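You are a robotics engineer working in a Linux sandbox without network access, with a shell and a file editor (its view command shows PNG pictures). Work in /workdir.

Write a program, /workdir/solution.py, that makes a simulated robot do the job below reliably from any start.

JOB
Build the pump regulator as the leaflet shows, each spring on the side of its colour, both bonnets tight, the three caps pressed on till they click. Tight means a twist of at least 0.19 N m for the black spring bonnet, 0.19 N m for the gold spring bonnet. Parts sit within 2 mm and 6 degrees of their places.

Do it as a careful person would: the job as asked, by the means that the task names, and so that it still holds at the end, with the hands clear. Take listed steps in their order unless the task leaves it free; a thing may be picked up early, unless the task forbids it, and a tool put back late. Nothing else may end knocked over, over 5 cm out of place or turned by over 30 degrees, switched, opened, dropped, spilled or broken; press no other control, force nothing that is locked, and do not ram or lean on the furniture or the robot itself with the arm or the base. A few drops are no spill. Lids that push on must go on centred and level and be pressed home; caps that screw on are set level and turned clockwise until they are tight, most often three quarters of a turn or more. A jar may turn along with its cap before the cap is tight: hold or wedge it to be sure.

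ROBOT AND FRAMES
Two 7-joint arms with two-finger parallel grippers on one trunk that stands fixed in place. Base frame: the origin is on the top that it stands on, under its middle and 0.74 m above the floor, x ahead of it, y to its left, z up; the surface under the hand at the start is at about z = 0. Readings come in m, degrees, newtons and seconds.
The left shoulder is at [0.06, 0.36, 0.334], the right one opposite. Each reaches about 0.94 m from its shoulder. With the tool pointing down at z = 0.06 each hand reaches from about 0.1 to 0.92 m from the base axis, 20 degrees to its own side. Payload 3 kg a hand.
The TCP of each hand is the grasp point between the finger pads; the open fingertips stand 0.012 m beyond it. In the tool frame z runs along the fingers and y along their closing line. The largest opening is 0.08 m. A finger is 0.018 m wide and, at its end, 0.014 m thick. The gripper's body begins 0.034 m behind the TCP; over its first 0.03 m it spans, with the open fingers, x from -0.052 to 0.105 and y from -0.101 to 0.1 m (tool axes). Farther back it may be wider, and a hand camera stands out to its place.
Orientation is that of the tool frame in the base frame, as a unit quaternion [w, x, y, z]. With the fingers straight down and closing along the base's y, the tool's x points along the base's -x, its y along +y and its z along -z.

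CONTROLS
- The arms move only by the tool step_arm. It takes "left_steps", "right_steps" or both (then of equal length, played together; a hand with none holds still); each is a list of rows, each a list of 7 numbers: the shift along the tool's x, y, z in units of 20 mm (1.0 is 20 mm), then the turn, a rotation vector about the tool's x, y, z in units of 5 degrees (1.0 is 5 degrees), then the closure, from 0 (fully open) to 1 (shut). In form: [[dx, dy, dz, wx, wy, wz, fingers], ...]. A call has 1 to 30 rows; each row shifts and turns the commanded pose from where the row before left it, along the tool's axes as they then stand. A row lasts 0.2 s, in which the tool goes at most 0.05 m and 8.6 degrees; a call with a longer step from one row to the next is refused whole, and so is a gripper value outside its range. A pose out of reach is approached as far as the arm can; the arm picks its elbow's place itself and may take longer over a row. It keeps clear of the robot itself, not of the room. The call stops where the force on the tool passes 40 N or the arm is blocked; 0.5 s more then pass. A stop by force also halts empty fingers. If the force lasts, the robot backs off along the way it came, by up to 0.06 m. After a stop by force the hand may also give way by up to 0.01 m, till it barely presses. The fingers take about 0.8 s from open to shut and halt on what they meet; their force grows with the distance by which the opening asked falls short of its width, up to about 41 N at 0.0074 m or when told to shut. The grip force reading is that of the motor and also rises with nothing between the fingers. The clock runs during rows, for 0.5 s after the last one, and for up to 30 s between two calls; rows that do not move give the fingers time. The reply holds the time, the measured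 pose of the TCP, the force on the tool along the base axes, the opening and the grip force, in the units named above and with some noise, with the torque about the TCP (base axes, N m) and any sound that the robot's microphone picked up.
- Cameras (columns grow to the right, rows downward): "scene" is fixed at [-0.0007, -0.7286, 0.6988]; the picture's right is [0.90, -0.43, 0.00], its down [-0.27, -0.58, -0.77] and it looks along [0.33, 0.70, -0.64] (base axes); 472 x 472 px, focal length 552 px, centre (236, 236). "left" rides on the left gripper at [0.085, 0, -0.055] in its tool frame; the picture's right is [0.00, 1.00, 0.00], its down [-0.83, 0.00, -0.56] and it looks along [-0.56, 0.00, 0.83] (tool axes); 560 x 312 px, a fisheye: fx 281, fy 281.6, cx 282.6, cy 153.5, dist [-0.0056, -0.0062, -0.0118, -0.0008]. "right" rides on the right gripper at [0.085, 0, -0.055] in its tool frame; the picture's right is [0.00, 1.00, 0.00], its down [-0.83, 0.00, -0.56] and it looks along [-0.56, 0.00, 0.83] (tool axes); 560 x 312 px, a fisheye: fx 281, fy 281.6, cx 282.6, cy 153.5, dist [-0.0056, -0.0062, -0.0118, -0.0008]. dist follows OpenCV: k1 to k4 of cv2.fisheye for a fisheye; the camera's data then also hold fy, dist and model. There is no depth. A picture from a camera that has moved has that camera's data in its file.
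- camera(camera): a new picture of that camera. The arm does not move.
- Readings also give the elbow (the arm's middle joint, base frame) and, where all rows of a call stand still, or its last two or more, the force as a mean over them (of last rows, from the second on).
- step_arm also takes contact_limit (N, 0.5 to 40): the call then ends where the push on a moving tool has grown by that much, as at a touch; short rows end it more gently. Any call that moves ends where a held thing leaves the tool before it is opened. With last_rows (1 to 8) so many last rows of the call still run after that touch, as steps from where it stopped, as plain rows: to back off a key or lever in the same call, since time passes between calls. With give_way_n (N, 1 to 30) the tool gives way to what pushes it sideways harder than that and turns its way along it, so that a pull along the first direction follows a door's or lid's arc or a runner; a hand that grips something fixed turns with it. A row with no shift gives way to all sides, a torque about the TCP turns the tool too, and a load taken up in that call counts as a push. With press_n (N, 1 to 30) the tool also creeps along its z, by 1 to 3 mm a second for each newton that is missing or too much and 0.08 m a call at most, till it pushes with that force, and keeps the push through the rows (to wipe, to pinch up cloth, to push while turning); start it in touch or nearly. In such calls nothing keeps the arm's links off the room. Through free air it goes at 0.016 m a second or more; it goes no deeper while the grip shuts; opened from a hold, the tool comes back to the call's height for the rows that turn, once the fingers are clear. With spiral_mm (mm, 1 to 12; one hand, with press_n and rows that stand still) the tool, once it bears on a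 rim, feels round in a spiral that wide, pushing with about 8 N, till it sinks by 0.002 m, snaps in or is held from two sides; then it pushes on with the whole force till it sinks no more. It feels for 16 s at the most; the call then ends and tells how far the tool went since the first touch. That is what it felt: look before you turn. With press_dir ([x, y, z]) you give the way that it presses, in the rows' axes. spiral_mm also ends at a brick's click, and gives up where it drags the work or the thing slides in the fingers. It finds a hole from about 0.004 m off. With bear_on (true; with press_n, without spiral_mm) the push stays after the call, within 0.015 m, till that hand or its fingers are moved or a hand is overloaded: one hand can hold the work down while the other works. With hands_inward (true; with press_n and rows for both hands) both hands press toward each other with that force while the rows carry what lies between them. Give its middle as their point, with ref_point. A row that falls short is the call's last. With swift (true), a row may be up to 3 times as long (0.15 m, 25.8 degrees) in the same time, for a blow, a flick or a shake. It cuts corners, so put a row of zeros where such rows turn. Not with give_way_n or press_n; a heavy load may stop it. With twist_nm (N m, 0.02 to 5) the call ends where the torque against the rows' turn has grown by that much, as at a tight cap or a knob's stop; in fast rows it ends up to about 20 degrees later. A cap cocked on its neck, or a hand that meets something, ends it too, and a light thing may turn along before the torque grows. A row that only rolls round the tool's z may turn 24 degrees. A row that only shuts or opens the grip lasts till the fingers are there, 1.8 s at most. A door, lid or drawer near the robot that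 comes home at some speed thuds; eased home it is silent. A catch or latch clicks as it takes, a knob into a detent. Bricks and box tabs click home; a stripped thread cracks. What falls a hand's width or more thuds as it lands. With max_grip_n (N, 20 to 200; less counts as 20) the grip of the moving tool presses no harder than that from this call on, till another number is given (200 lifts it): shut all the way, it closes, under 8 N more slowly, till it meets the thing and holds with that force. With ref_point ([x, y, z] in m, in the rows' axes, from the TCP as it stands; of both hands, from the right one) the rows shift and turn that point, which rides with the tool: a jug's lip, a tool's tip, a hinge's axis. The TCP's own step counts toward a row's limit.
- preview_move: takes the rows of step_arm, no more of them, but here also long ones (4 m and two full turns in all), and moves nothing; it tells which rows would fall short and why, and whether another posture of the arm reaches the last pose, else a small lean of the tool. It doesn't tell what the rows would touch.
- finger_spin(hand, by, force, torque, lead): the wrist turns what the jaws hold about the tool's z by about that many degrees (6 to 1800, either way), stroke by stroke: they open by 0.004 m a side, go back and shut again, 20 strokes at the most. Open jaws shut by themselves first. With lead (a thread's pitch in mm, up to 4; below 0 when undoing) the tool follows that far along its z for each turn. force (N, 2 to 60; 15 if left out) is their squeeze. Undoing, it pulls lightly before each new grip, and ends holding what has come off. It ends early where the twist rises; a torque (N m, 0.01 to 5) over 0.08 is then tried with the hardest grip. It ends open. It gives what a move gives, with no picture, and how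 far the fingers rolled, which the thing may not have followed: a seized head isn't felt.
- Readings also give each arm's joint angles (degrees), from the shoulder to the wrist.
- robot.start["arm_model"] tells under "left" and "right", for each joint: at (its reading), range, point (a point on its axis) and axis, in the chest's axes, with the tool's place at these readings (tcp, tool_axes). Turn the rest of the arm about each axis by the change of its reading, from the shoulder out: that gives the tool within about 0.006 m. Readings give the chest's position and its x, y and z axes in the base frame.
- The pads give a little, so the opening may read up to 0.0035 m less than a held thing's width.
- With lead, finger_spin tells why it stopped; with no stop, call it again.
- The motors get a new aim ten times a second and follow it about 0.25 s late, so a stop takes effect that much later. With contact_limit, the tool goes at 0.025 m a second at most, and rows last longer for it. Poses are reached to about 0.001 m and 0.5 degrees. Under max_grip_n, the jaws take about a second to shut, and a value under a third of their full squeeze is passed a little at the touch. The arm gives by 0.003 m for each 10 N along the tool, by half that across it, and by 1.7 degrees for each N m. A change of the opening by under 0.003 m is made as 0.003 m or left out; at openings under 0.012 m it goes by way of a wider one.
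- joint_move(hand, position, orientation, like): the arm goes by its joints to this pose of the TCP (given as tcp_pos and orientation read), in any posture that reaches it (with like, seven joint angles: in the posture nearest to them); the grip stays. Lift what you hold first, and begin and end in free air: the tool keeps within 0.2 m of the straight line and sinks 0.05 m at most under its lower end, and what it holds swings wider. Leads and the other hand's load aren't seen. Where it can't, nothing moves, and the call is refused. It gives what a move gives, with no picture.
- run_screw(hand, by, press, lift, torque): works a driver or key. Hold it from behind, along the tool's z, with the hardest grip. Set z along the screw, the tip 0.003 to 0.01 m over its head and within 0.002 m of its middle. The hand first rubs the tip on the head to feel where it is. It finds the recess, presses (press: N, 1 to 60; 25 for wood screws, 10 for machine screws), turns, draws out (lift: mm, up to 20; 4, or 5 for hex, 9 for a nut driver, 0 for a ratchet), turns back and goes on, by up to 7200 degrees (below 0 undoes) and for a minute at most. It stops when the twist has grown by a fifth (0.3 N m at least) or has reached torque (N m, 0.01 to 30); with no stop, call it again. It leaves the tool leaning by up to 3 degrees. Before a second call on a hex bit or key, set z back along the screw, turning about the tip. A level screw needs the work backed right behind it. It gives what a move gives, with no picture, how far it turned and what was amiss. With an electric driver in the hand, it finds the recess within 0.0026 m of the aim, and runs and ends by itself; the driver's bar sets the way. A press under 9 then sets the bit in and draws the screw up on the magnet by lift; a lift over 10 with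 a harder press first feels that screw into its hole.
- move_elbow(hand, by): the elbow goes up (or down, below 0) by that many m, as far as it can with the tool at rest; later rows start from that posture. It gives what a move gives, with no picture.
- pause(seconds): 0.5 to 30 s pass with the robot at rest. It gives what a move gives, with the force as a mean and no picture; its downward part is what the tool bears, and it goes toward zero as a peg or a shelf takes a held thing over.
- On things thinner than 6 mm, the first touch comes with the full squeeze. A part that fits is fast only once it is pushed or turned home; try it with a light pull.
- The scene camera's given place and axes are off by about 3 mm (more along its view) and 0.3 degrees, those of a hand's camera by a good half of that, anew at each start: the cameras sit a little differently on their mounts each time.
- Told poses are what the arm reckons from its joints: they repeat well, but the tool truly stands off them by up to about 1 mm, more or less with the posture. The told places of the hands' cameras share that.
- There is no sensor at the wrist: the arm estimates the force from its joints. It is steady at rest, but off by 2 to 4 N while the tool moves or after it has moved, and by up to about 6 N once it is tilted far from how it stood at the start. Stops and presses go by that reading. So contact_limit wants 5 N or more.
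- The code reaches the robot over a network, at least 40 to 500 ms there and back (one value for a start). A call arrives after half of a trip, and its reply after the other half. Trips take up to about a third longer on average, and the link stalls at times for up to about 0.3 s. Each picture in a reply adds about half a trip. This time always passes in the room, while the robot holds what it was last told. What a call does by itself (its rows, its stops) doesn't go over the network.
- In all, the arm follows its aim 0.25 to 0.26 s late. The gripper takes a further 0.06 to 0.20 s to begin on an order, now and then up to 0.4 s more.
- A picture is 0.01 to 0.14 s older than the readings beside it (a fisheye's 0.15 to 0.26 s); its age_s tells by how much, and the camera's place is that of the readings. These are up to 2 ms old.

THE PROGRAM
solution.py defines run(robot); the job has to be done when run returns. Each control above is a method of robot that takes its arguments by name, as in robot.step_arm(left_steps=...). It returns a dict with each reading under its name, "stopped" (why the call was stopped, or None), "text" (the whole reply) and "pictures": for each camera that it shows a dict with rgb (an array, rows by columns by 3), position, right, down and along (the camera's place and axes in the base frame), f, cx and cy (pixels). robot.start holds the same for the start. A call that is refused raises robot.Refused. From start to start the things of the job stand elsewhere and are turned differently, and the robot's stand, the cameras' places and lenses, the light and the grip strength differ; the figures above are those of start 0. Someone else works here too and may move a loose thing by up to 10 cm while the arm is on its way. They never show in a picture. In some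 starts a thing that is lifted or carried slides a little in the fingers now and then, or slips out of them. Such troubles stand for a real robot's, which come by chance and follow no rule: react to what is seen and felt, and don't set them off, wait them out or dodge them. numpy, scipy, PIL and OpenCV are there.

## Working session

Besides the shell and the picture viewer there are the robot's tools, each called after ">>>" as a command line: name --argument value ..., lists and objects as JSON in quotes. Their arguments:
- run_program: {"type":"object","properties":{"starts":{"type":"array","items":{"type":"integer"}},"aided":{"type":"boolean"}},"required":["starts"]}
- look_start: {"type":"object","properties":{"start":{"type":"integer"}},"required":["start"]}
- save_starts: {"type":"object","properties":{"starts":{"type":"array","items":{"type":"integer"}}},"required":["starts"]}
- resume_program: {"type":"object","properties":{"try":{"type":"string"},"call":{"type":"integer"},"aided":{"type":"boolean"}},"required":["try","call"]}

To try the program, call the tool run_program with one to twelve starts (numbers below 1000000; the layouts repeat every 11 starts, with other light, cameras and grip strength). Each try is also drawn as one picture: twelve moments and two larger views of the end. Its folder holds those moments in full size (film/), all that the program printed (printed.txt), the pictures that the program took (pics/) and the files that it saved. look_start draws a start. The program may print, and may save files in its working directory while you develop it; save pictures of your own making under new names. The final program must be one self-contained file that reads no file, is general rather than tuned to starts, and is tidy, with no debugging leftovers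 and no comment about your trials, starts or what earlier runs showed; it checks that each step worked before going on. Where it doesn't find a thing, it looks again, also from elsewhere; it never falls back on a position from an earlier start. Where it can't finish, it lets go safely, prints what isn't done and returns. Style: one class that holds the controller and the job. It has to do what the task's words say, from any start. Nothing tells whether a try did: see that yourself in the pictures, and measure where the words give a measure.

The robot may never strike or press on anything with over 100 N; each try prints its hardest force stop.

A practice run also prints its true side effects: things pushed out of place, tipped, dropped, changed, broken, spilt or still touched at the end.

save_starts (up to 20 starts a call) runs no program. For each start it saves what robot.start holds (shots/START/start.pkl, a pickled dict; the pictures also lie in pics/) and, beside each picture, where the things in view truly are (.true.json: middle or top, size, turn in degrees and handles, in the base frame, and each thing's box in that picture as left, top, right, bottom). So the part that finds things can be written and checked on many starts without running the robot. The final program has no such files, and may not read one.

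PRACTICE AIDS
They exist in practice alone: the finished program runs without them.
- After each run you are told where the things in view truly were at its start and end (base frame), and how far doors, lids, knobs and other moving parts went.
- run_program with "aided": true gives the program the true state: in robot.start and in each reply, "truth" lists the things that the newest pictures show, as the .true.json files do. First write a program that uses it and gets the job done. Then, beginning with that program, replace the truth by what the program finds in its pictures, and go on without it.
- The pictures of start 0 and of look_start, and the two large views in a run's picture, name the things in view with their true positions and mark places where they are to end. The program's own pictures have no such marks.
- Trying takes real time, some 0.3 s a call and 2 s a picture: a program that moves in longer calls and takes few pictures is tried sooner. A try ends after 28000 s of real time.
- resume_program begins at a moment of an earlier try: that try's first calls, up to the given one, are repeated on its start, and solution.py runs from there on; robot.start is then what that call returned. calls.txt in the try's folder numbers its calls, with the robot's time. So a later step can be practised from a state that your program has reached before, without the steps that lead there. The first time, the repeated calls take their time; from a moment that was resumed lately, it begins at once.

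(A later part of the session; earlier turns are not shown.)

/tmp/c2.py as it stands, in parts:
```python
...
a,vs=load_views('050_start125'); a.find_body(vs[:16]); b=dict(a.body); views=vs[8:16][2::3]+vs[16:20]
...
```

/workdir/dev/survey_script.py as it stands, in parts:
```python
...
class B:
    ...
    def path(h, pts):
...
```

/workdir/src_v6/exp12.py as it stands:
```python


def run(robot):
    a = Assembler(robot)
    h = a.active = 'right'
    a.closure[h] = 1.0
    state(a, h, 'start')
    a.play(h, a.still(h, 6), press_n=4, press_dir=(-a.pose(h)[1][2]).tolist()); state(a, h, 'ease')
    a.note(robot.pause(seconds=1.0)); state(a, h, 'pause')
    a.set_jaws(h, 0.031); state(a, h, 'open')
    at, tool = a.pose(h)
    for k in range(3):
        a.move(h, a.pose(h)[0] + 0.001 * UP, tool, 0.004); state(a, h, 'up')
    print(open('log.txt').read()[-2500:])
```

>>> run_program --starts '[161,162,163,164,165,166,167,168,169,170,171,172]' --aided false

```text
start 161: the program ran to its end; ended at 1207 s after 613 calls; force stops 0; side effects: none; picture: runs/057_start161/film.png
truly, at the start (base frame, m): spring seat middle [0.419, 0.396, 0.008], turned -8.0 degrees; red regulator spring middle [0.428, 0.023, 0.018], turned 9.0 degrees; flow spool middle [0.383, 0.268, 0.027], turned 20.0 degrees; green regulator spring middle [0.261, 0.174, 0.018], turned 70.0 degrees; damping jet middle [0.315, 0.008, 0.009], turned 29.0 degrees; black spring bonnet middle [0.133, -0.067, 0.017], turned 66.0 degrees; red tamper cap middle [0.401, 0.345, 0.009], turned 13.0 degrees; gold spring bonnet middle [0.087, 0.155, 0.019], turned 158.0 degrees; green tamper cap middle [0.411, 0.154, 0.009], turned 113.0 degrees; regulator leaflet middle [0.574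, 0.056, 0.133], turned -88.0 degrees
truly, at the end (base frame, m): black spring bonnet middle [0.32, 0.178, 0.109], turned 169.0 degrees; red tamper cap middle [0.32, 0.178, 0.148], turned 12.0 degrees; gold spring bonnet middle [0.32, 0.082, 0.109], turned -135.0 degrees; green tamper cap middle [0.32, 0.082, 0.148], turned -47.0 degrees; valve coil middle [0.364, -0.835, 0.022], turned -90.0 degrees; valve coil middle [0.364, -0.76, 0.022], turned -90.0 degrees; valve coil middle [0.364, -0.91, 0.022], turned -90.0 degrees

start 162: the program ran to its end; ended at 1522 s after 866 calls; force stops 0; side effects: none; picture: runs/057_start162/film.png
truly, at the start (base frame, m): pressure spool middle [0.225, -0.211, 0.033], turned -83.0 degrees; spring seat middle [0.376, 0.257, 0.008], turned 117.0 degrees; red regulator spring middle [0.345, -0.161, 0.018], turned 70.0 degrees; spring guide middle [0.357, -0.355, 0.011], turned 172.0 degrees; flow spool middle [0.316, 0.276, 0.027], turned -5.0 degrees; spring seat middle [0.399, 0.053, 0.008], turned 66.0 degrees; green regulator spring middle [0.335, 0.159, 0.018], turned 35.0 degrees; black spring bonnet middle [0.399, 0.134, 0.017], turned -104.0 degrees; red tamper cap middle [0.229, 0.147, 0.009], turned -116.0 degrees; gold spring bonnet middle [0.237, 0.007, 0.019], turned -105.0 degrees; green tamper cap middle [0.376, -0.245, 0.009], turned -94.0 degrees; jet cap middle [0.171, -0.02, 0.012], turned 14.0 degrees; regulator leaflet middle [0.567, 0.135, 0.133], turned -94.0 degrees; left spool carrier middle [0.231, -0.261, 0.009], turned -83.0 degrees
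truly, at the end (base frame, m): spring seat middle [0.319, 0.078, 0.085], turned 67.0 degrees; red regulator spring middle [0.302, 0.078, 0.103], turned -74.0 degrees; spring guide middle [0.321, -0.018, 0.122], turned 64.0 degrees; flow spool middle [0.32, -0.018, 0.062], turned -82.0 degrees; spring seat middle [0.32, -0.018, 0.086], turned 116.0 degrees; green regulator spring middle [0.321, -0.018, 0.105], turned -76.0 degrees; spring guide middle [0.292, 0.079, 0.116], turned 110.0 degrees; black spring bonnet middle [0.296, 0.078, 0.113], turned 122.0 degrees; red tamper cap middle [0.229, 0.147, 0.009], turned -116.0 degrees; gold spring bonnet middle [0.237, 0.007, 0.019], turned -105.0 degrees; green tamper cap middle [0.376, -0.245, 0.009], turned -94.0 degrees; jet cap middle [0.32, 0.03, 0.071], turned 173.0 degrees; valve coil middle [0.364, -0.86, 0.022], turned -90.0 degrees; valve coil middle [0.364, -0.935, 0.022], turned -90.0 degrees
Not done (the black spring bonnet could not be fitted: the bonnet is not tight yet): black spring bonnet, gold spring bonnet, red tamper cap, green tamper cap

start 163: the program ran to its end; ended at 1248 s after 625 calls; force stops 0; side effects: none; picture: runs/057_start163/film.png
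truly, at the start (base frame, m): pressure spool middle [0.173, -0.227, 0.033], turned -76.0 degrees; red regulator spring middle [0.159, -0.062, 0.018], turned -148.0 degrees; flow spool middle [0.379, 0.071, 0.027], turned 73.0 degrees; spring seat middle [0.277, -0.261, 0.008], turned 24.0 degrees; green regulator spring middle [0.252, 0.025, 0.018], turned 27.0 degrees; spring guide middle [0.309, 0.058, 0.011], turned -119.0 degrees; damping jet middle [0.379, -0.05, 0.009], turned -115.0 degrees; black spring bonnet middle [0.452, -0.343, 0.017], turned 59.0 degrees; red tamper cap middle [0.161, 0.177, 0.009], turned 148.0 degrees; gold spring bonnet middle [0.424, 0.233, 0.019], turned 97.0 degrees; green tamper cap middle [0.113, -0.081, 0.009], turned 158.0 degrees; jet cap middle [0.421, 0.029, 0.012], turned -164.0 degrees; regulator leaflet middle [0.574, -0.039, 0.133], turned -88.0 degrees
truly, at the end (base frame, m): black spring bonnet middle [0.32, -0.022, 0.109], turned -149.0 degrees; red tamper cap middle [0.32, -0.022, 0.148], turned 17.0 degrees; gold spring bonnet middle [0.32, -0.118, 0.109], turned 142.0 degrees; green tamper cap middle [0.32, -0.118, 0.148], turned -176.0 degrees; jet cap middle [0.32, -0.07, 0.071], turned -153.0 degrees; valve coil middle [0.364, -0.96, 0.022], turned -90.0 degrees

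start 164: the program ran to its end; ended at 1179 s after 622 calls; force stops 0; side effects: none; picture: runs/057_start164/film.png
truly, at the start (base frame, m): pressure spool middle [0.249, 0.015, 0.033], turned -104.0 degrees; red regulator spring middle [0.335, -0.071, 0.018], turned -73.0 degrees; spring guide middle [0.192, 0.12, 0.011], turned -51.0 degrees; flow spool middle [0.296, 0.329, 0.027], turned 151.0 degrees; spring seat middle [0.344, -0.357, 0.008], turned 9.0 degrees; green regulator spring middle [0.279, 0.476, 0.018], turned -141.0 degrees; spring guide middle [0.38, 0.091, 0.011], turned 5.0 degrees; damping jet middle [0.15, 0.236, 0.009], turned -158.0 degrees; black spring bonnet middle [0.39, -0.034, 0.017], turned -83.0 degrees; gold spring bonnet middle [0.358, 0.425, 0.019], turned 152.0 degrees; green tamper cap middle [0.375, -0.163, 0.009], turned 2.0 degrees; jet cap middle [0.394, 0.222, 0.012], turned -16.0 degrees; regulator leaflet middle [0.577, 0.132, 0.133], turned -91.0 degrees; right spool carrier middle [0.23, 0.32, 0.009], turned -90.0 degrees
truly, at the end (base frame, m): black spring bonnet middle [0.32, 0.128, 0.109], turned -32.0 degrees; red tamper cap middle [0.32, 0.128, 0.148], turned -169.0 degrees; gold spring bonnet middle [0.32, 0.032, 0.109], turned 81.0 degrees; green tamper cap middle [0.32, 0.032, 0.148], turned 2.0 degrees; jet cap middle [0.32, 0.08, 0.071], turned -16.0 degrees; valve coil middle [0.363, -0.81, 0.022], turned -90.0 degrees; valve coil middle [0.363, -0.885, 0.022], turned -90.0 degrees; valve coil middle [0.363, -0.96, 0.022], turned -90.0 degrees

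start 165: the program ran to its end; ended at 1351 s after 690 calls; force stops 0; side effects: none; picture: runs/057_start165/film.png
truly, at the start (base frame, m): pressure spool middle [0.358, -0.251, 0.033], turned -116.0 degrees; red regulator spring middle [0.407, -0.116, 0.018], turned -119.0 degrees; spring guide middle [0.38, -0.009, 0.011], turned 116.0 degrees; spring seat middle [0.384, -0.433, 0.008], turned -42.0 degrees; green regulator spring middle [0.345, 0.261, 0.018], turned -58.0 degrees; spring guide middle [0.511, 0.268, 0.011], turned -91.0 degrees; black spring bonnet middle [0.281, -0.265, 0.018], turned -162.0 degrees; red tamper cap middle [0.283, 0.082, 0.009], turned 28.0 degrees; gold spring bonnet middle [0.208, 0.021, 0.019], turned 168.0 degrees; green tamper cap middle [0.257, -0.073, 0.009], turned -119.0 degrees; jet cap middle [0.304, 0.132, 0.012], turned 30.0 degrees; regulator leaflet middle [0.578, -0.131, 0.133], turned -92.0 degrees; left spool carrier middle [0.336, -0.295, 0.009], turned -116.0 degrees
truly, at the end (base frame, m): black spring bonnet middle [0.32, -0.022, 0.109], turned -14.0 degrees; red tamper cap middle [0.32, -0.022, 0.148], turned 68.0 degrees; gold spring bonnet middle [0.32, -0.118, 0.109], turned -30.0 degrees; green tamper cap middle [0.32, -0.118, 0.148], turned 61.0 degrees; jet cap middle [0.32, -0.07, 0.071], turned -89.0 degrees; valve coil middle [0.364, -0.96, 0.022], turned -90.0 degrees

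start 166: the program ran to its end; ended at 1421 s after 622 calls; force stops 0; side effects: none; picture: runs/057_start166/film.png
truly, at the start (base frame, m): pressure spool middle [0.254, -0.275, 0.033], turned -102.0 degrees; spring seat middle [0.089, 0.244, 0.008], turned 95.0 degrees; red regulator spring middle [0.09, -0.102, 0.018], turned -136.0 degrees; spring guide middle [0.137, -0.095, 0.011], turned -70.0 degrees; flow spool middle [0.385, -0.065, 0.027], turned 112.0 degrees; spring seat middle [0.371, -0.368, 0.008], turned 28.0 degrees; green regulator spring middle [0.311, 0.34, 0.018], turned -76.0 degrees; spring guide middle [0.249, -0.165, 0.011], turned -31.0 degrees; damping jet middle [0.222, -0.125, 0.009], turned -103.0 degrees; black spring bonnet middle [0.485, -0.312, 0.017], turned -33.0 degrees; red tamper cap middle [0.093, 0.165, 0.009], turned 47.0 degrees; gold spring bonnet middle [0.245, -0.017, 0.019], turned 78.0 degrees; green tamper cap middle [0.102, -0.209, 0.009], turned 111.0 degrees; jet cap middle [0.165, 0.067, 0.012], turned -22.0 degrees; regulator leaflet middle [0.534, -0.001, 0.133], turned -92.0 degrees; left spool carrier middle [0.243, -0.324, 0.009], turned -102.0 degrees
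truly, at the end (base frame, m): black spring bonnet middle [0.32, -0.022, 0.109], turned 106.0 degrees; red tamper cap middle [0.32, -0.022, 0.148], turned -55.0 degrees; gold spring bonnet middle [0.32, -0.118, 0.109], turned 17.0 degrees; green tamper cap middle [0.32, -0.118, 0.148], turned -158.0 degrees; jet cap middle [0.32, -0.07, 0.071], turned 168.0 degrees; valve coil middle [0.364, -0.96, 0.022], turned -90.0 degrees

start 167: the program ran to its end; ended at 1491 s after 709 calls; force stops 0; side effects: none; picture: runs/057_start167/film.png
truly, at the start (base frame, m): pressure spool middle [0.23, -0.06, 0.033], turned -90.0 degrees; spring seat middle [0.088, 0.141, 0.008], turned 130.0 degrees; red regulator spring middle [0.285, -0.187, 0.018], turned -39.0 degrees; spring guide middle [0.424, -0.199, 0.011], turned 77.0 degrees; flow spool middle [0.084, 0.208, 0.027], turned -162.0 degrees; spring seat middle [0.205, 0.194, 0.008], turned -112.0 degrees; green regulator spring middle [0.198, 0.535, 0.018], turned 116.0 degrees; spring guide middle [0.382, 0.195, 0.011], turned 126.0 degrees; damping jet middle [0.263, 0.042, 0.009], turned 145.0 degrees; black spring bonnet middle [0.328, -0.052, 0.017], turned -137.0 degrees; red tamper cap middle [0.023, 0.205, 0.009], turned 101.0 degrees; gold spring bonnet middle [0.411, 0.423, 0.019], turned -17.0 degrees; green tamper cap middle [0.256, 0.193, 0.009], turned 107.0 degrees; jet cap middle [0.133, 0.244, 0.012], turned -94.0 degrees; regulator leaflet middle [0.564, 0.136, 0.133], turned -92.0 degrees; right spool carrier middle [0.23, 0.37, 0.009], turned -90.0 degrees
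truly, at the end (base frame, m): spring seat middle [0.32, 0.082, 0.086], turned -120.0 degrees; green regulator spring middle [0.321, 0.082, 0.105], turned 96.0 degrees; spring guide middle [0.321, 0.081, 0.122], turned -64.0 degrees; black spring bonnet middle [0.32, 0.178, 0.109], turned -123.0 degrees; red tamper cap middle [0.32, 0.178, 0.148], turned 11.0 degrees; gold spring bonnet middle [0.32, 0.082, 0.109], turned 83.0 degrees; green tamper cap middle [0.32, 0.082, 0.148], turned -152.0 degrees; jet cap middle [0.32, 0.13, 0.071], turned 156.0 degrees; valve coil middle [0.363, -0.835, 0.022], turned -90.0 degrees; valve coil middle [0.363, -0.76, 0.022], turned -90.0 degrees; valve coil middle [0.363, -0.91, 0.022], turned -90.0 degrees

start 168: the program ran to its end; ended at 1287 s after 624 calls; force stops 0; side effects: none; picture: runs/057_start168/film.png
truly, at the start (base frame, m): pressure spool middle [0.259, -0.068, 0.033], turned -85.0 degrees; spring seat middle [0.228, 0.122, 0.008], turned -83.0 degrees; red regulator spring middle [0.41, -0.045, 0.018], turned 111.0 degrees; spring guide middle [0.323, -0.289, 0.011], turned 54.0 degrees; flow spool middle [0.296, 0.258, 0.027], turned 115.0 degrees; spring seat middle [0.202, -0.202, 0.008], turned -116.0 degrees; green regulator spring middle [0.176, 0.069, 0.018], turned -104.0 degrees; spring guide middle [0.478, 0.278, 0.011], turned 43.0 degrees; damping jet middle [0.155, 0.019, 0.009], turned -60.0 degrees; black spring bonnet middle [0.401, -0.235, 0.017], turned -135.0 degrees; red tamper cap middle [0.368, 0.312, 0.009], turned 65.0 degrees; gold spring bonnet middle [0.094, 0.179, 0.019], turned -101.0 degrees; green tamper cap middle [0.195, -0.09, 0.009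], turned 111.0 degrees; jet cap middle [0.118, 0.008, 0.012], turned 10.0 degrees; regulator leaflet middle [0.56, 0.029, 0.133], turned -91.0 degrees; left spool carrier middle [0.263, -0.118, 0.009], turned -85.0 degrees
truly, at the end (base frame, m): black spring bonnet middle [0.32, 0.178, 0.109], turned 137.0 degrees; red tamper cap middle [0.32, 0.178, 0.148], turned 44.0 degrees; gold spring bonnet middle [0.32, 0.082, 0.109], turned 40.0 degrees; green tamper cap middle [0.32, 0.082, 0.148], turned -100.0 degrees; jet cap middle [0.32, 0.13, 0.071], turned 140.0 degrees; valve coil middle [0.364, -0.835, 0.022], turned -90.0 degrees; valve coil middle [0.364, -0.76, 0.022], turned -90.0 degrees; valve coil middle [0.364, -0.91, 0.022], turned -90.0 degrees

start 169: the program ran to its end; ended at 1289 s after 643 calls; force stops 0; side effects: none; picture: runs/057_start169/film.png
truly, at the start (base frame, m): pressure spool middle [0.203, -0.002, 0.033], turned -90.0 degrees; spring seat middle [0.303, 0.368, 0.008], turned 18.0 degrees; red regulator spring middle [0.146, 0.07, 0.018], turned 13.0 degrees; spring guide middle [0.269, 0.166, 0.011], turned 136.0 degrees; flow spool middle [0.237, 0.241, 0.027], turned -42.0 degrees; spring seat middle [0.428, -0.083, 0.008], turned -8.0 degrees; green regulator spring middle [0.192, 0.132, 0.018], turned 108.0 degrees; spring guide middle [0.363, 0.429, 0.011], turned 151.0 degrees; black spring bonnet middle [0.34, -0.022, 0.017], turned -7.0 degrees; red tamper cap middle [0.307, 0.252, 0.009], turned -89.0 degrees; gold spring bonnet middle [0.158, 0.222, 0.019], turned 137.0 degrees; green tamper cap middle [0.212, 0.082, 0.009], turned -112.0 degrees; jet cap middle [0.139, -0.071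, 0.012], turned 41.0 degrees; regulator leaflet middle [0.567, 0.161, 0.133], turned -90.0 degrees; right spool carrier middle [0.23, 0.37, 0.009], turned -90.0 degrees
truly, at the end (base frame, m): spring seat middle [0.32, 0.081, 0.086], turned -142.0 degrees; spring guide middle [0.319, 0.081, 0.122], turned 86.0 degrees; green regulator spring middle [0.319, 0.082, 0.105], turned -151.0 degrees; black spring bonnet middle [0.32, 0.178, 0.109], turned 35.0 degrees; red tamper cap middle [0.32, 0.178, 0.148], turned 0.0 degrees; gold spring bonnet middle [0.32, 0.082, 0.109], turned -20.0 degrees; green tamper cap middle [0.32, 0.082, 0.148], turned -102.0 degrees; jet cap middle [0.32, 0.13, 0.071], turned -140.0 degrees; valve coil middle [0.363, -0.835, 0.022], turned -90.0 degrees; valve coil middle [0.363, -0.76, 0.022], turned -90.0 degrees; valve coil middle [0.363, -0.91, 0.022], turned -90.0 degrees

start 170: the program ran to its end; ended at 1311 s after 684 calls; force stops 1, the hardest at 40 N; side effects: none; picture: runs/057_start170/film.png
truly, at the start (base frame, m): spring seat middle [0.212, 0.038, 0.008], turned 122.0 degrees; red regulator spring middle [0.208, 0.094, 0.018], turned -122.0 degrees; spring guide middle [0.246, -0.24, 0.011], turned -9.0 degrees; flow spool middle [0.434, 0.412, 0.027], turned -11.0 degrees; spring seat middle [0.02, -0.116, 0.008], turned -58.0 degrees; green regulator spring middle [0.052, 0.199, 0.018], turned 143.0 degrees; spring guide middle [0.129, 0.032, 0.011], turned 46.0 degrees; damping jet middle [0.068, 0.116, 0.009], turned 5.0 degrees; black spring bonnet middle [0.446, -0.382, 0.017], turned 49.0 degrees; red tamper cap middle [0.377, 0.358, 0.009], turned -30.0 degrees;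 gold spring bonnet middle [0.363, 0.21, 0.019], turned -112.0 degrees; green tamper cap middle [0.319, -0.093, 0.009], turned -54.0 degrees; jet cap middle [0.389, 0.004, 0.012], turned -16.0 degrees; regulator leaflet middle [0.568, 0.018, 0.133], turned -89.0 degrees
truly, at the end (base frame, m): black spring bonnet middle [0.32, 0.078, 0.109], turned 65.0 degrees; red tamper cap middle [0.32, 0.078, 0.148], turned 169.0 degrees; gold spring bonnet middle [0.32, -0.018, 0.109], turned 0.0 degrees; green tamper cap middle [0.32, -0.018, 0.148], turned -146.0 degrees; jet cap middle [0.32, 0.03, 0.071], turned -7.0 degrees; valve coil middle [0.364, -0.86, 0.022], turned -90.0 degrees; valve coil middle [0.364, -0.935, 0.022], turned -90.0 degrees

start 171: the program ran to its end; ended at 1561 s after 682 calls; force stops 0; side effects: none; picture: runs/057_start171/film.png
truly, at the start (base frame, m): pressure spool middle [0.245, -0.032, 0.033], turned -94.0 degrees; spring seat middle [0.245, 0.04, 0.008], turned 128.0 degrees; red regulator spring middle [0.473, -0.225, 0.018], turned -39.0 degrees; spring guide middle [0.296, -0.159, 0.011], turned -157.0 degrees; flow spool middle [0.222, 0.106, 0.027], turned -44.0 degrees; spring seat middle [0.186, -0.046, 0.008], turned -168.0 degrees; green regulator spring middle [0.426, 0.322, 0.018], turned 107.0 degrees; spring guide middle [0.291, 0.502, 0.011], turned -124.0 degrees; damping jet middle [0.241, 0.15, 0.009], turned 180.0 degrees; black spring bonnet middle [0.338, -0.091, 0.017], turned 161.0 degrees; red tamper cap middle [0.407, 0.48, 0.009], turned -161.0 degrees; gold spring bonnet middle [0.4, 0.098, 0.019], turned 67.0 degrees; green tamper cap middle [0.106, 0.007, 0.009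], turned 166.0 degrees; jet cap middle [0.206, -0.247, 0.012], turned 58.0 degrees; regulator leaflet middle [0.571, 0.184, 0.133], turned -91.0 degrees; right spool carrier middle [0.23, 0.37, 0.009], turned -90.0 degrees
truly, at the end (base frame, m): black spring bonnet middle [0.32, 0.178, 0.109], turned 123.0 degrees; red tamper cap middle [0.32, 0.178, 0.148], turned -80.0 degrees; gold spring bonnet middle [0.32, 0.082, 0.109], turned -49.0 degrees; green tamper cap middle [0.32, 0.082, 0.148], turned 35.0 degrees; jet cap middle [0.32, 0.13, 0.071], turned 177.0 degrees; valve coil middle [0.364, -0.835, 0.022], turned -90.0 degrees; valve coil middle [0.364, -0.76, 0.022], turned -90.0 degrees; valve coil middle [0.364, -0.91, 0.022], turned -90.0 degrees

start 172: the program ran to its end; ended at 1766 s after 838 calls; force stops 0; side effects: none; picture: runs/057_start172/film.png
truly, at the start (base frame, m): pressure spool middle [0.209, -0.016, 0.033], turned -86.0 degrees; spring seat middle [0.419, 0.396, 0.008], turned -8.0 degrees; red regulator spring middle [0.428, 0.023, 0.018], turned 9.0 degrees; spring guide middle [0.312, -0.173, 0.011], turned 123.0 degrees; flow spool middle [0.383, 0.268, 0.027], turned 20.0 degrees; spring seat middle [0.242, 0.085, 0.008], turned -138.0 degrees; green regulator spring middle [0.261, 0.174, 0.018], turned 70.0 degrees; spring guide middle [0.183, 0.05, 0.011], turned -18.0 degrees; damping jet middle [0.315, 0.008, 0.009], turned 29.0 degrees; black spring bonnet middle [0.133, -0.067, 0.017], turned 66.0 degrees; red tamper cap middle [0.401, 0.345, 0.009], turned 13.0 degrees; gold spring bonnet middle [0.087, 0.155, 0.019], turned 158.0 degrees; green tamper cap middle [0.411, 0.154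, 0.009], turned 113.0 degrees; regulator leaflet middle [0.574, 0.056, 0.133], turned -88.0 degrees
truly, at the end (base frame, m): black spring bonnet middle [0.32, 0.178, 0.109], turned 90.0 degrees; red tamper cap middle [0.32, 0.178, 0.148], turned -149.0 degrees; gold spring bonnet middle [0.32, 0.082, 0.109], turned 162.0 degrees; green tamper cap middle [0.32, 0.082, 0.148], turned -47.0 degrees; jet cap middle [0.32, 0.13, 0.071], turned 65.0 degrees; valve coil middle [0.364, -0.835, 0.022], turned -90.0 degrees; valve coil middle [0.364, -0.76, 0.022], turned -90.0 degrees; valve coil middle [0.364, -0.91, 0.022], turned -90.0 degrees
```

View /workdir/runs/057_start162/film.png

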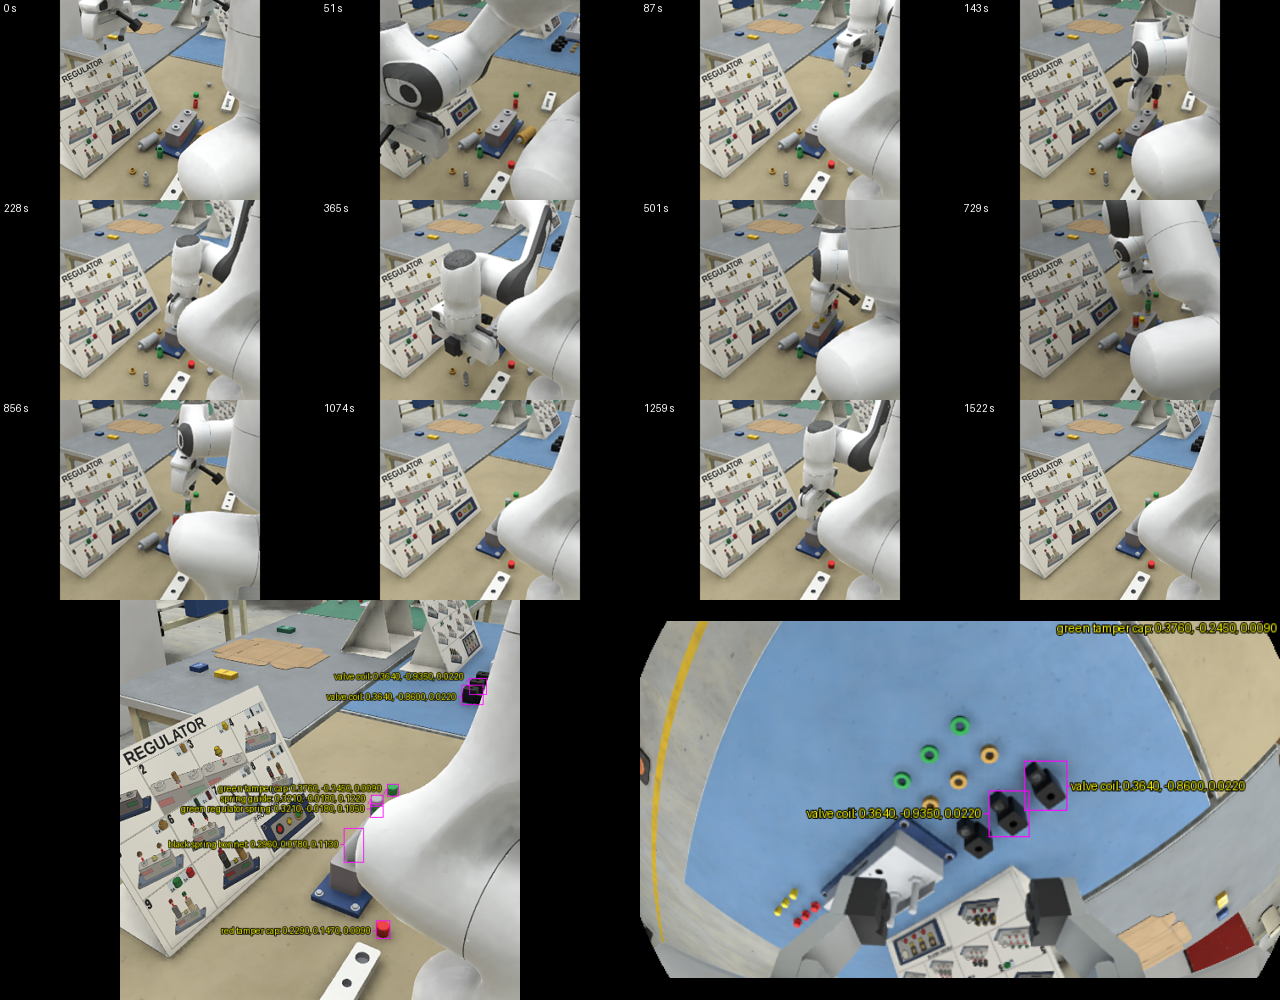

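```bash
cd /workdir && cp solution.py /tmp/solution_057.py && ls runs/057_start162 && ls runs/057_start162/pics | grep png | tail -30 && grep -n -m3 finger_spin runs/057_start162/calls.txt; cut -c1-260 runs/057_start162/calls.txt | awk 'NR>=470 && NR<=620'
```

```text
calls.txt
film
film.png
pics
printed.txt
solution.py
381_right.png
386_right.png
394_right.png
403_right.png
408_right.png
414_right.png
422_right.png
431_right.png
442_left.png
446_left.png
456_left.png
461_left.png
470_left.png
474_left.png
477_left.png
492_left.png
496_left.png
501_left.png
510_left.png
514_left.png
518_left.png
536_left.png
542_left.png
549_left.png
556_left.png
562_left.png
567_left.png
588_right.png
592_right.png
600_right.png
554:554 963.3 s finger_spin
570:570 991.5 s finger_spin
584:584 1016.1 s finger_spin
470 795.9 s step_arm
471 797.8 s step_arm
472 798.4 s preview_move
473 803.2 s step_arm
474 805.1 s step_arm
475 808.1 s step_arm
476 809.4 s step_arm
477 810.5 s step_arm
478 812.4 s step_arm
479 813.0 s preview_move
480 819.7 s step_arm
481 820.8 s step_arm
482 822.5 s move_elbow
483 823.5 s step_arm
484 824.7 s pause
485 824.9 s camera
486 826.3 s step_arm
487 828.4 s step_arm
488 829.3 s step_arm
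489 830.2 s step_arm
490 831.3 s pause
491 831.5 s camera
492 833.7 s step_arm
493 835.0 s step_arm
494 837.0 s step_arm
495 837.3 s preview_move
496 844.0 s step_arm
497 845.2 s pause
498 845.4 s camera
499 847.2 s step_arm
500 850.0 s step_arm
501 851.1 s step_arm
502 852.4 s step_arm
503 853.7 s step_arm
504 854.8 s pause
505 855.1 s camera
506 855.8 s preview_move
507 859.5 s step_arm
508 860.5 s move_elbow
509 861.6 s pause
510 861.8 s camera
511 864.0 s step_arm
512 864.9 s step_arm
513 865.8 s step_arm
514 867.0 s pause
515 867.1 s camera
516 869.3 s step_arm
517 870.5 s step_arm
518 872.6 s step_arm
519 873.2 s preview_move
520 879.5 s step_arm
521 880.4 s move_elbow
522 882.3 s step_arm
523 885.0 s step_arm
524 886.3 s step_arm
525 887.3 s step_arm
526 889.2 s step_arm
527 889.9 s preview_move
528 894.2 s step_arm
529 896.8 s joint_move
530 899.5 s joint_move
531 899.7 s preview_move
532 906.2 s step_arm
533 907.4 s step_arm
534 908.6 s pause
535 908.9 s camera
536 910.0 s step_arm
537 912.2 s step_arm
538 913.3 s pause
539 913.5 s camera
540 915.6 s step_arm
541 917.3 s step_arm
542 919.4 s step_arm
543 919.7 s preview_move
544 922.4 s step_arm
545 923.4 s move_elbow
546 924.6 s pause
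547 924.7 s camera
548 926.6 s step_arm
549 933.0 s step_arm
550 935.6 s step_arm
551 936.5 s step_arm
552 943.3 s step_arm
553 944.6 s step_arm
554 963.3 s finger_spin
555 964.6 s step_arm
556 965.9 s step_arm
557 967.1 s step_arm
558 967.3 s preview_move
559 973.6 s step_arm
560 975.4 s joint_move
561 975.7 s preview_move
562 981.0 s step_arm
563 982.0 s move_elbow
564 983.1 s step_arm
565 983.9 s step_arm
566 984.8 s step_arm
567 986.9 s step_arm
568 987.9 s step_arm
569 988.7 s step_arm
570 991.5 s finger_spin
571 992.8 s step_arm
572 994.0 s step_arm
573 995.4 s step_arm
574 995.6 s preview_move
575 1000.9 s step_arm
576 1001.8 s joint_move
577 1002.0 s preview_move
578 1007.4 s step_arm
579 1008.4 s move_elbow
580 1009.4 s step_arm
581 1010.3 s step_arm
582 1012.4 s step_arm
583 1013.3 s step_arm
584 1016.1 s finger_spin
585 1017.4 s step_arm
586 1018.7 s step_arm
587 1020.0 s step_arm
588 1020.2 s preview_move
589 1025.5 s step_arm
590 1026.4 s joint_move
591 1026.7 s preview_move
592 1032.0 s step_arm
593 1033.0 s move_elbow
594 1034.1 s step_arm
595 1036.4 s step_arm
596 1039.0 s finger_spin
597 1040.5 s step_arm
598 1041.8 s step_arm
599 1043.0 s step_arm
600 1043.2 s preview_move
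601 1048.6 s step_arm
602 1049.5 s joint_move
603 1049.8 s preview_move
604 1055.1 s step_arm
605 1056.1 s move_elbow
606 1057.4 s step_arm
607 1058.3 s step_arm
608 1060.4 s step_arm
609 1061.2 s step_arm
610 1062.1 s step_arm
611 1064.6 s finger_spin
612 1066.1 s step_arm
613 1067.3 s step_arm
614 1068.7 s step_arm
615 1068.9 s preview_move
616 1074.2 s step_arm
617 1075.1 s joint_move
618 1075.5 s preview_move
619 1080.8 s step_arm
620 1081.7 s move_elbow
```

```bash
cd /workdir && python3 - <<'E'
import cv2,numpy as np,glob,os
d='runs/057_start162/pics/'
ps=sorted(glob.glob(d+'*.png'),key=lambda p:int(os.path.basename(p).split('_')[0]))[-12:]
ims=[]
for p in ps:
    im=cv2.imread(p); cv2.putText(im,os.path.basename(p),(5,300),0,0.7,(0,0,255),2); ims.append(im)
cv2.imwrite('/tmp/a.png',np.vstack([np.hstack(ims[k:k+3]) for k in range(0,12,3)]))
E
cat src/99_dev.py; grep -nE '\b(log|tell|state|keep)\(' src/40_job.py | tail -30
```

```text
np.set_printoptions(precision=4, suppress=True, linewidth=200)
OWN = {}
LOG = open('log.txt', 'w')
COUNT = [0]
def log(*a):
    print(*a, file=LOG, flush=True)

def keep(self, hand, reply):
    import pickle, sys
    COUNT[0] += 1
    f = sys._getframe(2)
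    tag = f.f_code.co_name
    state = {k: getattr(self, k, None) for k in ('things', 'carriers', 'body', 'leaflet', 'held', 'stack')}
    state['things'] = [dict(t, step=tuple(t['step'])) if 'step' in t else t for t in state['things']]
    state['cameras'] = {h: {k: v for k, v in c.items() if k != 'lens'} for h, c in self.cameras.items()}
    pickle.dump(dict(pic=reply['pictures'][hand], truth=reply.get('truth'), now={k: v for k, v in self.now.items() if k not in ('pictures', 'truth', 'text')}, hand=hand, tag=tag, state=state), open('s%03d_%s.pkl' % (COUNT[0], tag), 'wb'))
    log('  [pic %d %s t=%s]' % (COUNT[0], tag, self.now['t']))
    self.truth = reply.get('truth')
    for t in self.truth or []: TRUTH.setdefault(t['name'], []).append((COUNT[0], t))

TRUTH = {}
def tell(self, *things):
    for thing in things:
        c = TRUTH.get(thing['kind'], [])[-6:]
        m = self.middle(thing)
        if c:
            n, t = min(c, key=lambda e: np.linalg.norm(m - e[1]['centre']) + 1e-3 * (COUNT[0] - e[0]))
            log('         truth', thing['kind'], self.stance(thing), m, 'err', np.round((m - t['centre']) * 1000, 1), 'tilt', t['tilt'], 'age', COUNT[0] - n)
        else:
            log('         known', thing['kind'], self.stance(thing), m)

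def state(self, hand, tag):
    log('  ', tag, self.pose(hand)[0], 'F', self.force(hand), 'T', self.now[hand + '_torque'], 'w', self.opening(hand), self.now[hand + '_grasp_force'], self.now['stopped'], 't', self.now['t'])
78:        log('look round', spot)
95:            tell(self, *self.loose())
111:                log('      review', thing['kind'], round(away, 2), 'fit', round(seen['fit'], 2), 'seen', round(seen['seen'], 2), np.round((seen['foot'] - thing['foot']) * 1000, 1)) if seen['fit'] < 0.7 and seen['seen'] > 0.4 else None
118:                log('      carrier gone', carrier, shown.mean())
156:            log('   elbow', self.now[hand + '_joint angles'], self.now['t'])
162:        log('   arrived', height, np.round((self.pose(hand)[0] - point - height * way) * 1000, 1))
174:            log('   hidden', [round(self.in_view(view, thing), 2) for view in views])
184:        log('   confirm', thing['kind'], 'fit', round(seen.get('fit', 9), 2), 'seen', round(seen.get('seen', 9), 2), 'edges', round(seen['edges'], 2), np.round((self.middle(seen) - self.middle(thing)) * 1000, 1))
185:        tell(self, seen)
235:                state(self, hand, 'TOUCH')
241:        state(self, hand, 'shut')
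291:        log('   sits', thing['kind'], round(found, 2), np.round(drop * 1000, 1), 'w', self.opening(hand), self.held['width'])
292:        tell(self, thing)
314:        state(self, hand, 'set down %.1f' % ((self.pose(hand)[0] - point)[2] * 1000))
329:            state(self, hand, 'CLINGS')
375:            log('   jet', [self.share(view, colour, mouth) for view in views])
381:        log('   shows', thing['kind'], round(found, 2), [round(self.share(view, colour, pieces, hidden), 2) for view in views])
392:        log('   bore', np.round(ratios, 2))
430:            state(self, hand, 'peck %s sunk %.1f of %.1f' % ((x, y), (entry[2] - self.pose(hand)[0][2]) * 1000, step.rim - step.inside))
434:                state(self, hand, 'spiral sunk %.1f' % ((entry[2] - self.pose(hand)[0][2]) * 1000))
435:                log('   ', [l for l in self.now['text'].split('\n') if not l.startswith(('left', 'right', 'chest', 't:', 'truth'))][:4])
447:                state(self, hand, 'press %d' % push)
449:        state(self, hand, 'eased')
456:        log('   seated', np.round((self.carried(at, tool)['foot'] - cap['foot']) * 1000, 1))
464:        state(self, hand, 'on top %.1f' % ((self.pose(hand)[0] - top)[2] * 1000))
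476:        state(self, hand, 'twist')
485:            state(self, hand, 'spin %s' % self.now.get('fingers rolled'))
543:            log('=====', step.kind, step.side, self.now['t']) if not tries[step] else None
558:                log('UPSET', upset) if 'set down first' not in reason else None
577:        log('END', self.now['t'])
```

View /tmp/a.png

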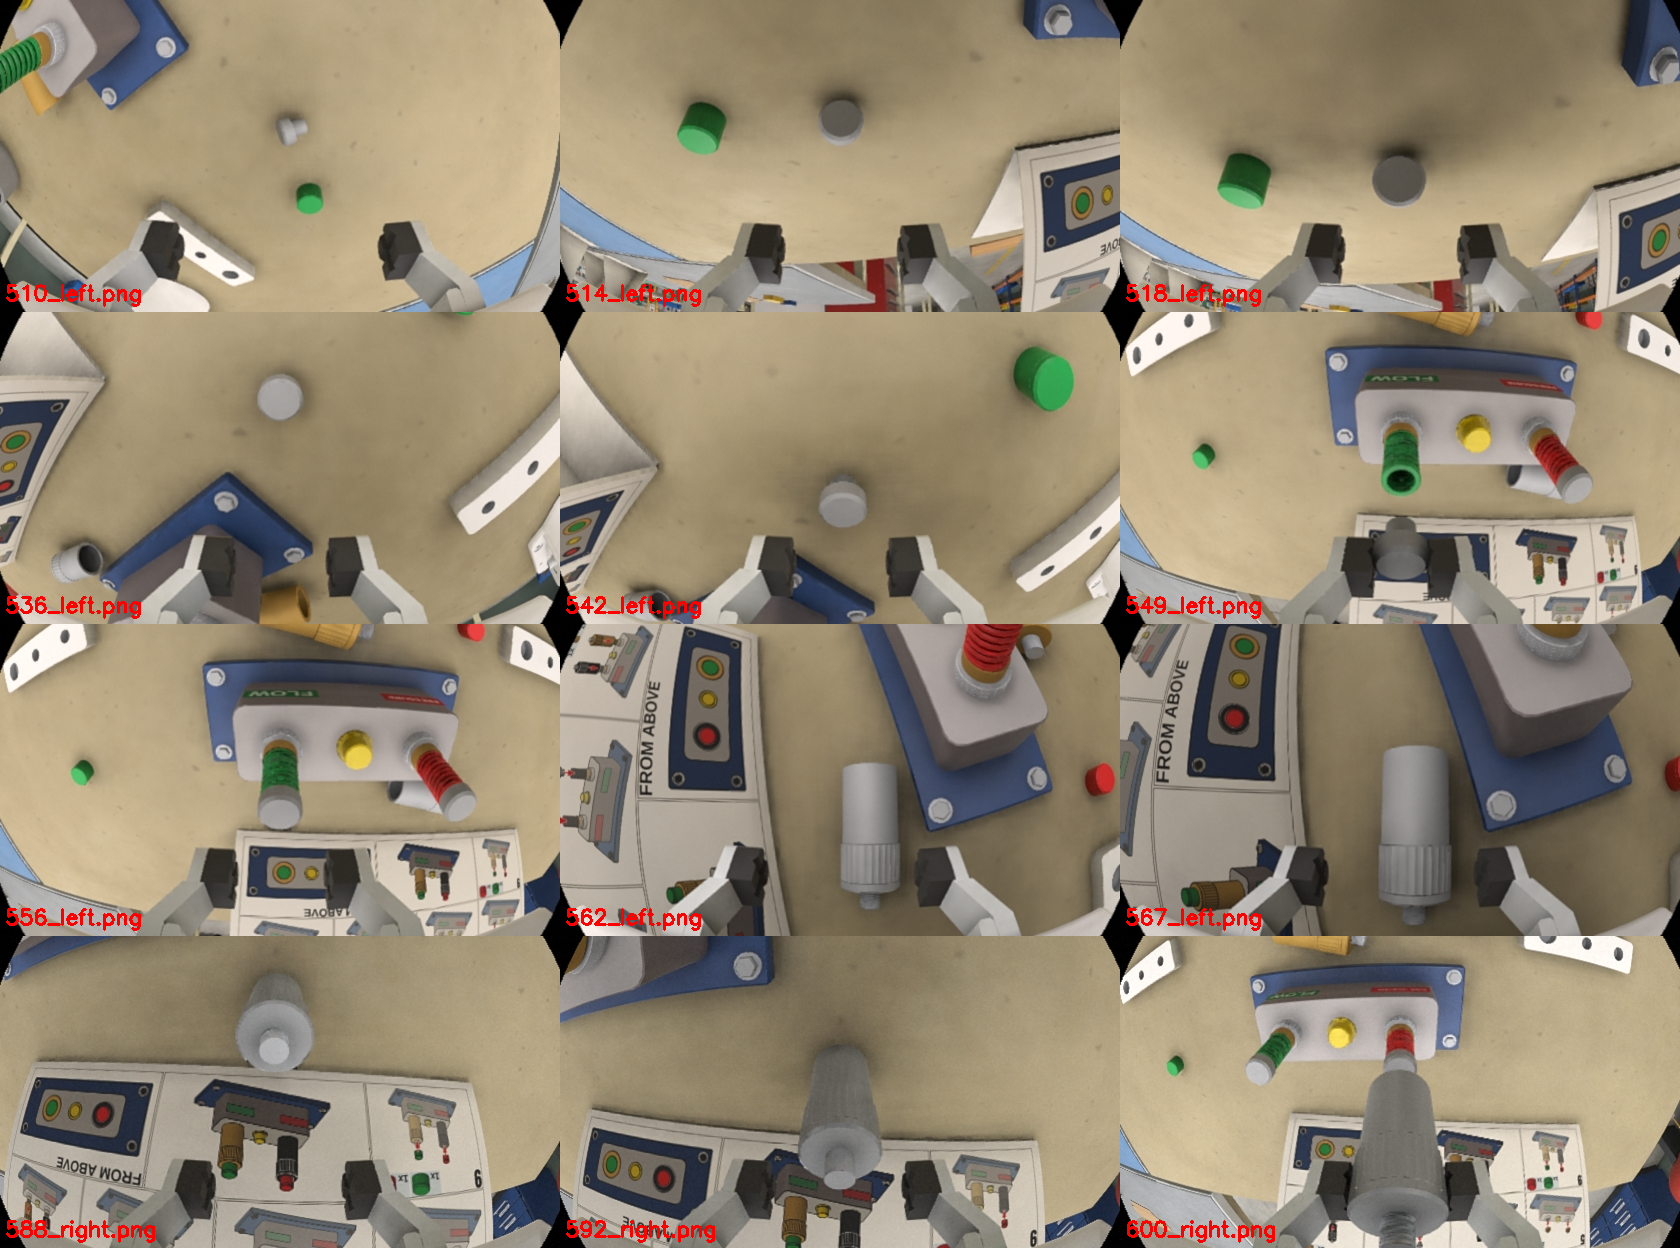

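```bash
cd /workdir && cat build.sh src/exp12.py src/exp10.py; cat > solution.py <<'E'
import numpy as np
def show(tag, r):
    print(tag, '\n'.join(l for l in r['text'].split('\n') if not l.startswith(('left', 'chest', 'truth')))[:1200])
    for t in r.get('truth') or []:
        if any(k in t['name'] for k in ('black', 'red reg', 'guide', 'seat')): print('   ', t['name'], t['centre'], t.get('tilt'))
def run(robot):
    show('start', robot.start)
    show('cam', robot.camera(camera='right'))
    robot.camera(camera='scene')
    show('spin', robot.finger_spin(hand='right', by=720, force=30, torque=0.3, lead=1.5))
    show('cam', robot.camera(camera='right'))
    robot.camera(camera='scene')
E
```

```text
#!/bin/bash
# dev build: numbered sources plus optional experiment file
cd /workdir; cat $(ls src/[0-9]*.py) "$@" > solution.py; python3 -m py_compile solution.py


def run(robot):
    import pickle
    a = Assembler(robot)
    st = pickle.load(open('/workdir/runs/055_start159/s092_pick.pkl', 'rb'))['state'] if False else None
    h = a.active = 'right'
    print(a.chain[h]['points'][:3], robot.start[h + '_joint angles'], a.pose(h)[0])
    a.body = dict(centre=np.array([0.32, 0.03, 0.0]), yaw=0.0)
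    a.leaflet = dict(centre=np.array([0.47, 0.018, 0.0]), yaw=1.0)
    a.things = [a.fitted(s) for s in STEPS[:10]] + [a.posed('black spring bonnet', np.array([0.456, -0.35, 0]), 90)]
    a.closure[h] = 1 - a.opening(h) / 0.08
    a.retire(h)
    print(''.join(l for l in open('log.txt') if 'preview' not in l)[-2500:])


def run(robot):
    a = Assembler(robot)
    a.body = dict(centre=np.array([0.32, -0.07, 0.0]), yaw=0.0)
    for h in SIDE: a.cameras[h]['body'] = a.body
    a.things = [a.fitted(s) for s in STEPS[:12]]
    a.run()
```

>>> resume_program --try "057_start162" --call 553 --aided true

```text
start 162: the program ran to its end; ended at 964 s after 5 calls; force stops 0; side effects: none; picture: runs/058_start162/film.png
truly, at the start (base frame, m): pressure spool middle [0.225, -0.211, 0.033], turned -83.0 degrees; spring seat middle [0.376, 0.257, 0.008], turned 117.0 degrees; red regulator spring middle [0.345, -0.161, 0.018], turned 70.0 degrees; spring guide middle [0.357, -0.355, 0.011], turned 172.0 degrees; flow spool middle [0.316, 0.276, 0.027], turned -5.0 degrees; spring seat middle [0.399, 0.053, 0.008], turned 66.0 degrees; green regulator spring middle [0.335, 0.159, 0.018], turned 35.0 degrees; black spring bonnet middle [0.399, 0.134, 0.017], turned -104.0 degrees; red tamper cap middle [0.229, 0.147, 0.009], turned -116.0 degrees; gold spring bonnet middle [0.237, 0.007, 0.019], turned -105.0 degrees; green tamper cap middle [0.376, -0.245, 0.009], turned -94.0 degrees; jet cap middle [0.171, -0.02, 0.012], turned 14.0 degrees; regulator leaflet middle [0.567, 0.135, 0.133], turned -94.0 degrees; left spool carrier middle [0.231, -0.261, 0.009], turned -83.0 degrees
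truly, at the end (base frame, m): pressure spool middle [0.32, 0.078, 0.062], turned 57.0 degrees; spring seat middle [0.32, 0.079, 0.086], turned 68.0 degrees; red regulator spring middle [0.249, 0.104, 0.019], turned 151.0 degrees; spring guide middle [0.321, -0.018, 0.122], turned 64.0 degrees; flow spool middle [0.32, -0.018, 0.062], turned -82.0 degrees; spring seat middle [0.32, -0.018, 0.086], turned 116.0 degrees; green regulator spring middle [0.321, -0.018, 0.105], turned -76.0 degrees; black spring bonnet middle [0.247, 0.105, 0.023], turned 59.0 degrees; red tamper cap middle [0.229, 0.147, 0.009], turned -116.0 degrees; gold spring bonnet middle [0.237, 0.007, 0.019], turned -105.0 degrees; green tamper cap middle [0.376, -0.245, 0.009], turned -94.0 degrees; jet cap middle [0.32, 0.03, 0.071], turned 173.0 degrees; right spool carrier middle [0.23, 0.27, 0.009], turned -90.0 degrees; regulator leaflet middle [0.567, 0.135, 0.133], turned -94.0 degrees; left spool carrier middle [0.231, -0.261, 0.009], turned -83.0 degrees
start t: 944.6
right_tcp_pos: [0.3216, 0.0772, 0.1409]
right_orientation: [0.0, -0.003, 1.0, 0.001]
right_contact_force: [-0.4, 0.3, -1.1]
right_torque: [-0.19, 0.05, -0.02]
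right_grip_width: 0.0352
right_grasp_force: 20.4
right_joint angles: [29.2, 13.4, 29.0, 135.5, -11.7, 33.2, 67.0]
right_elbow: [0.1661, -0.255, 0.625]
right joints allow a turn about the tool's z of: [50.0, -310.0]
stopped in row 3 (right hand): the force on the tool changed by as much as was asked; the commanded pose now lies on the row's line, as far along as the tool got
    spring seat [0.32, 0.078, 0.086] 0
    red regulator spring [0.321, 0.078, 0.105] 0
    spring guide [0.321, -0.018, 0.122] 0
    spring seat [0.32, -0.018, 0.086] 0
    black spring bonnet [0.322, 0.078, 0.119] 0
cam taken
    spring seat [0.32, 0.078, 0.086] 0
    red regulator spring [0.321, 0.078, 0.105] 0
    spring guide [0.321, -0.018, 0.122] 0
    spring seat [0.32, -0.018, 0.086] 0
    black spring bonnet [0.322, 0.078, 0.119] 0
spin t: 963.2
right_tcp_pos: [0.3216, 0.0774, 0.138]
right_orientation: [-0.001, 0.967, -0.255, 0.004]
right_contact_force: [-1.0, -0.6, -2.1]
right_mean force: [-1.0, -0.58, -2.06]
right_torque: [0.02, 0.13, 0.06]
right_grip_width: 0.0
right_grasp_force: 10.9
right_joint angles: [7.4, 19.4, 50.1, 134.6, -26.7, 35.4, -72.4]
right_elbow: [0.205, -0.2771, 0.615]
fingers rolled: 30.0
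strokes: 1
stopped: the grip shut on nothing
    spring seat [0.32, 0.079, 0.086] 0
    red regulator spring [0.249, 0.104, 0.019] 101
    spring guide [0.321, -0.018, 0.122] 0
    spring seat [0.32, -0.018, 0.086] 0
    black spring bonnet [0.247, 0.105, 0.023] 101
cam taken
    spring seat [0.32, 0.079, 0.086] 0
    red regulator spring [0.249, 0.104, 0.019] 101
    spring guide [0.321, -0.018, 0.122] 0
    spring seat [0.32, -0.018, 0.086] 0
    black spring bonnet [0.247, 0.105, 0.023] 101
```

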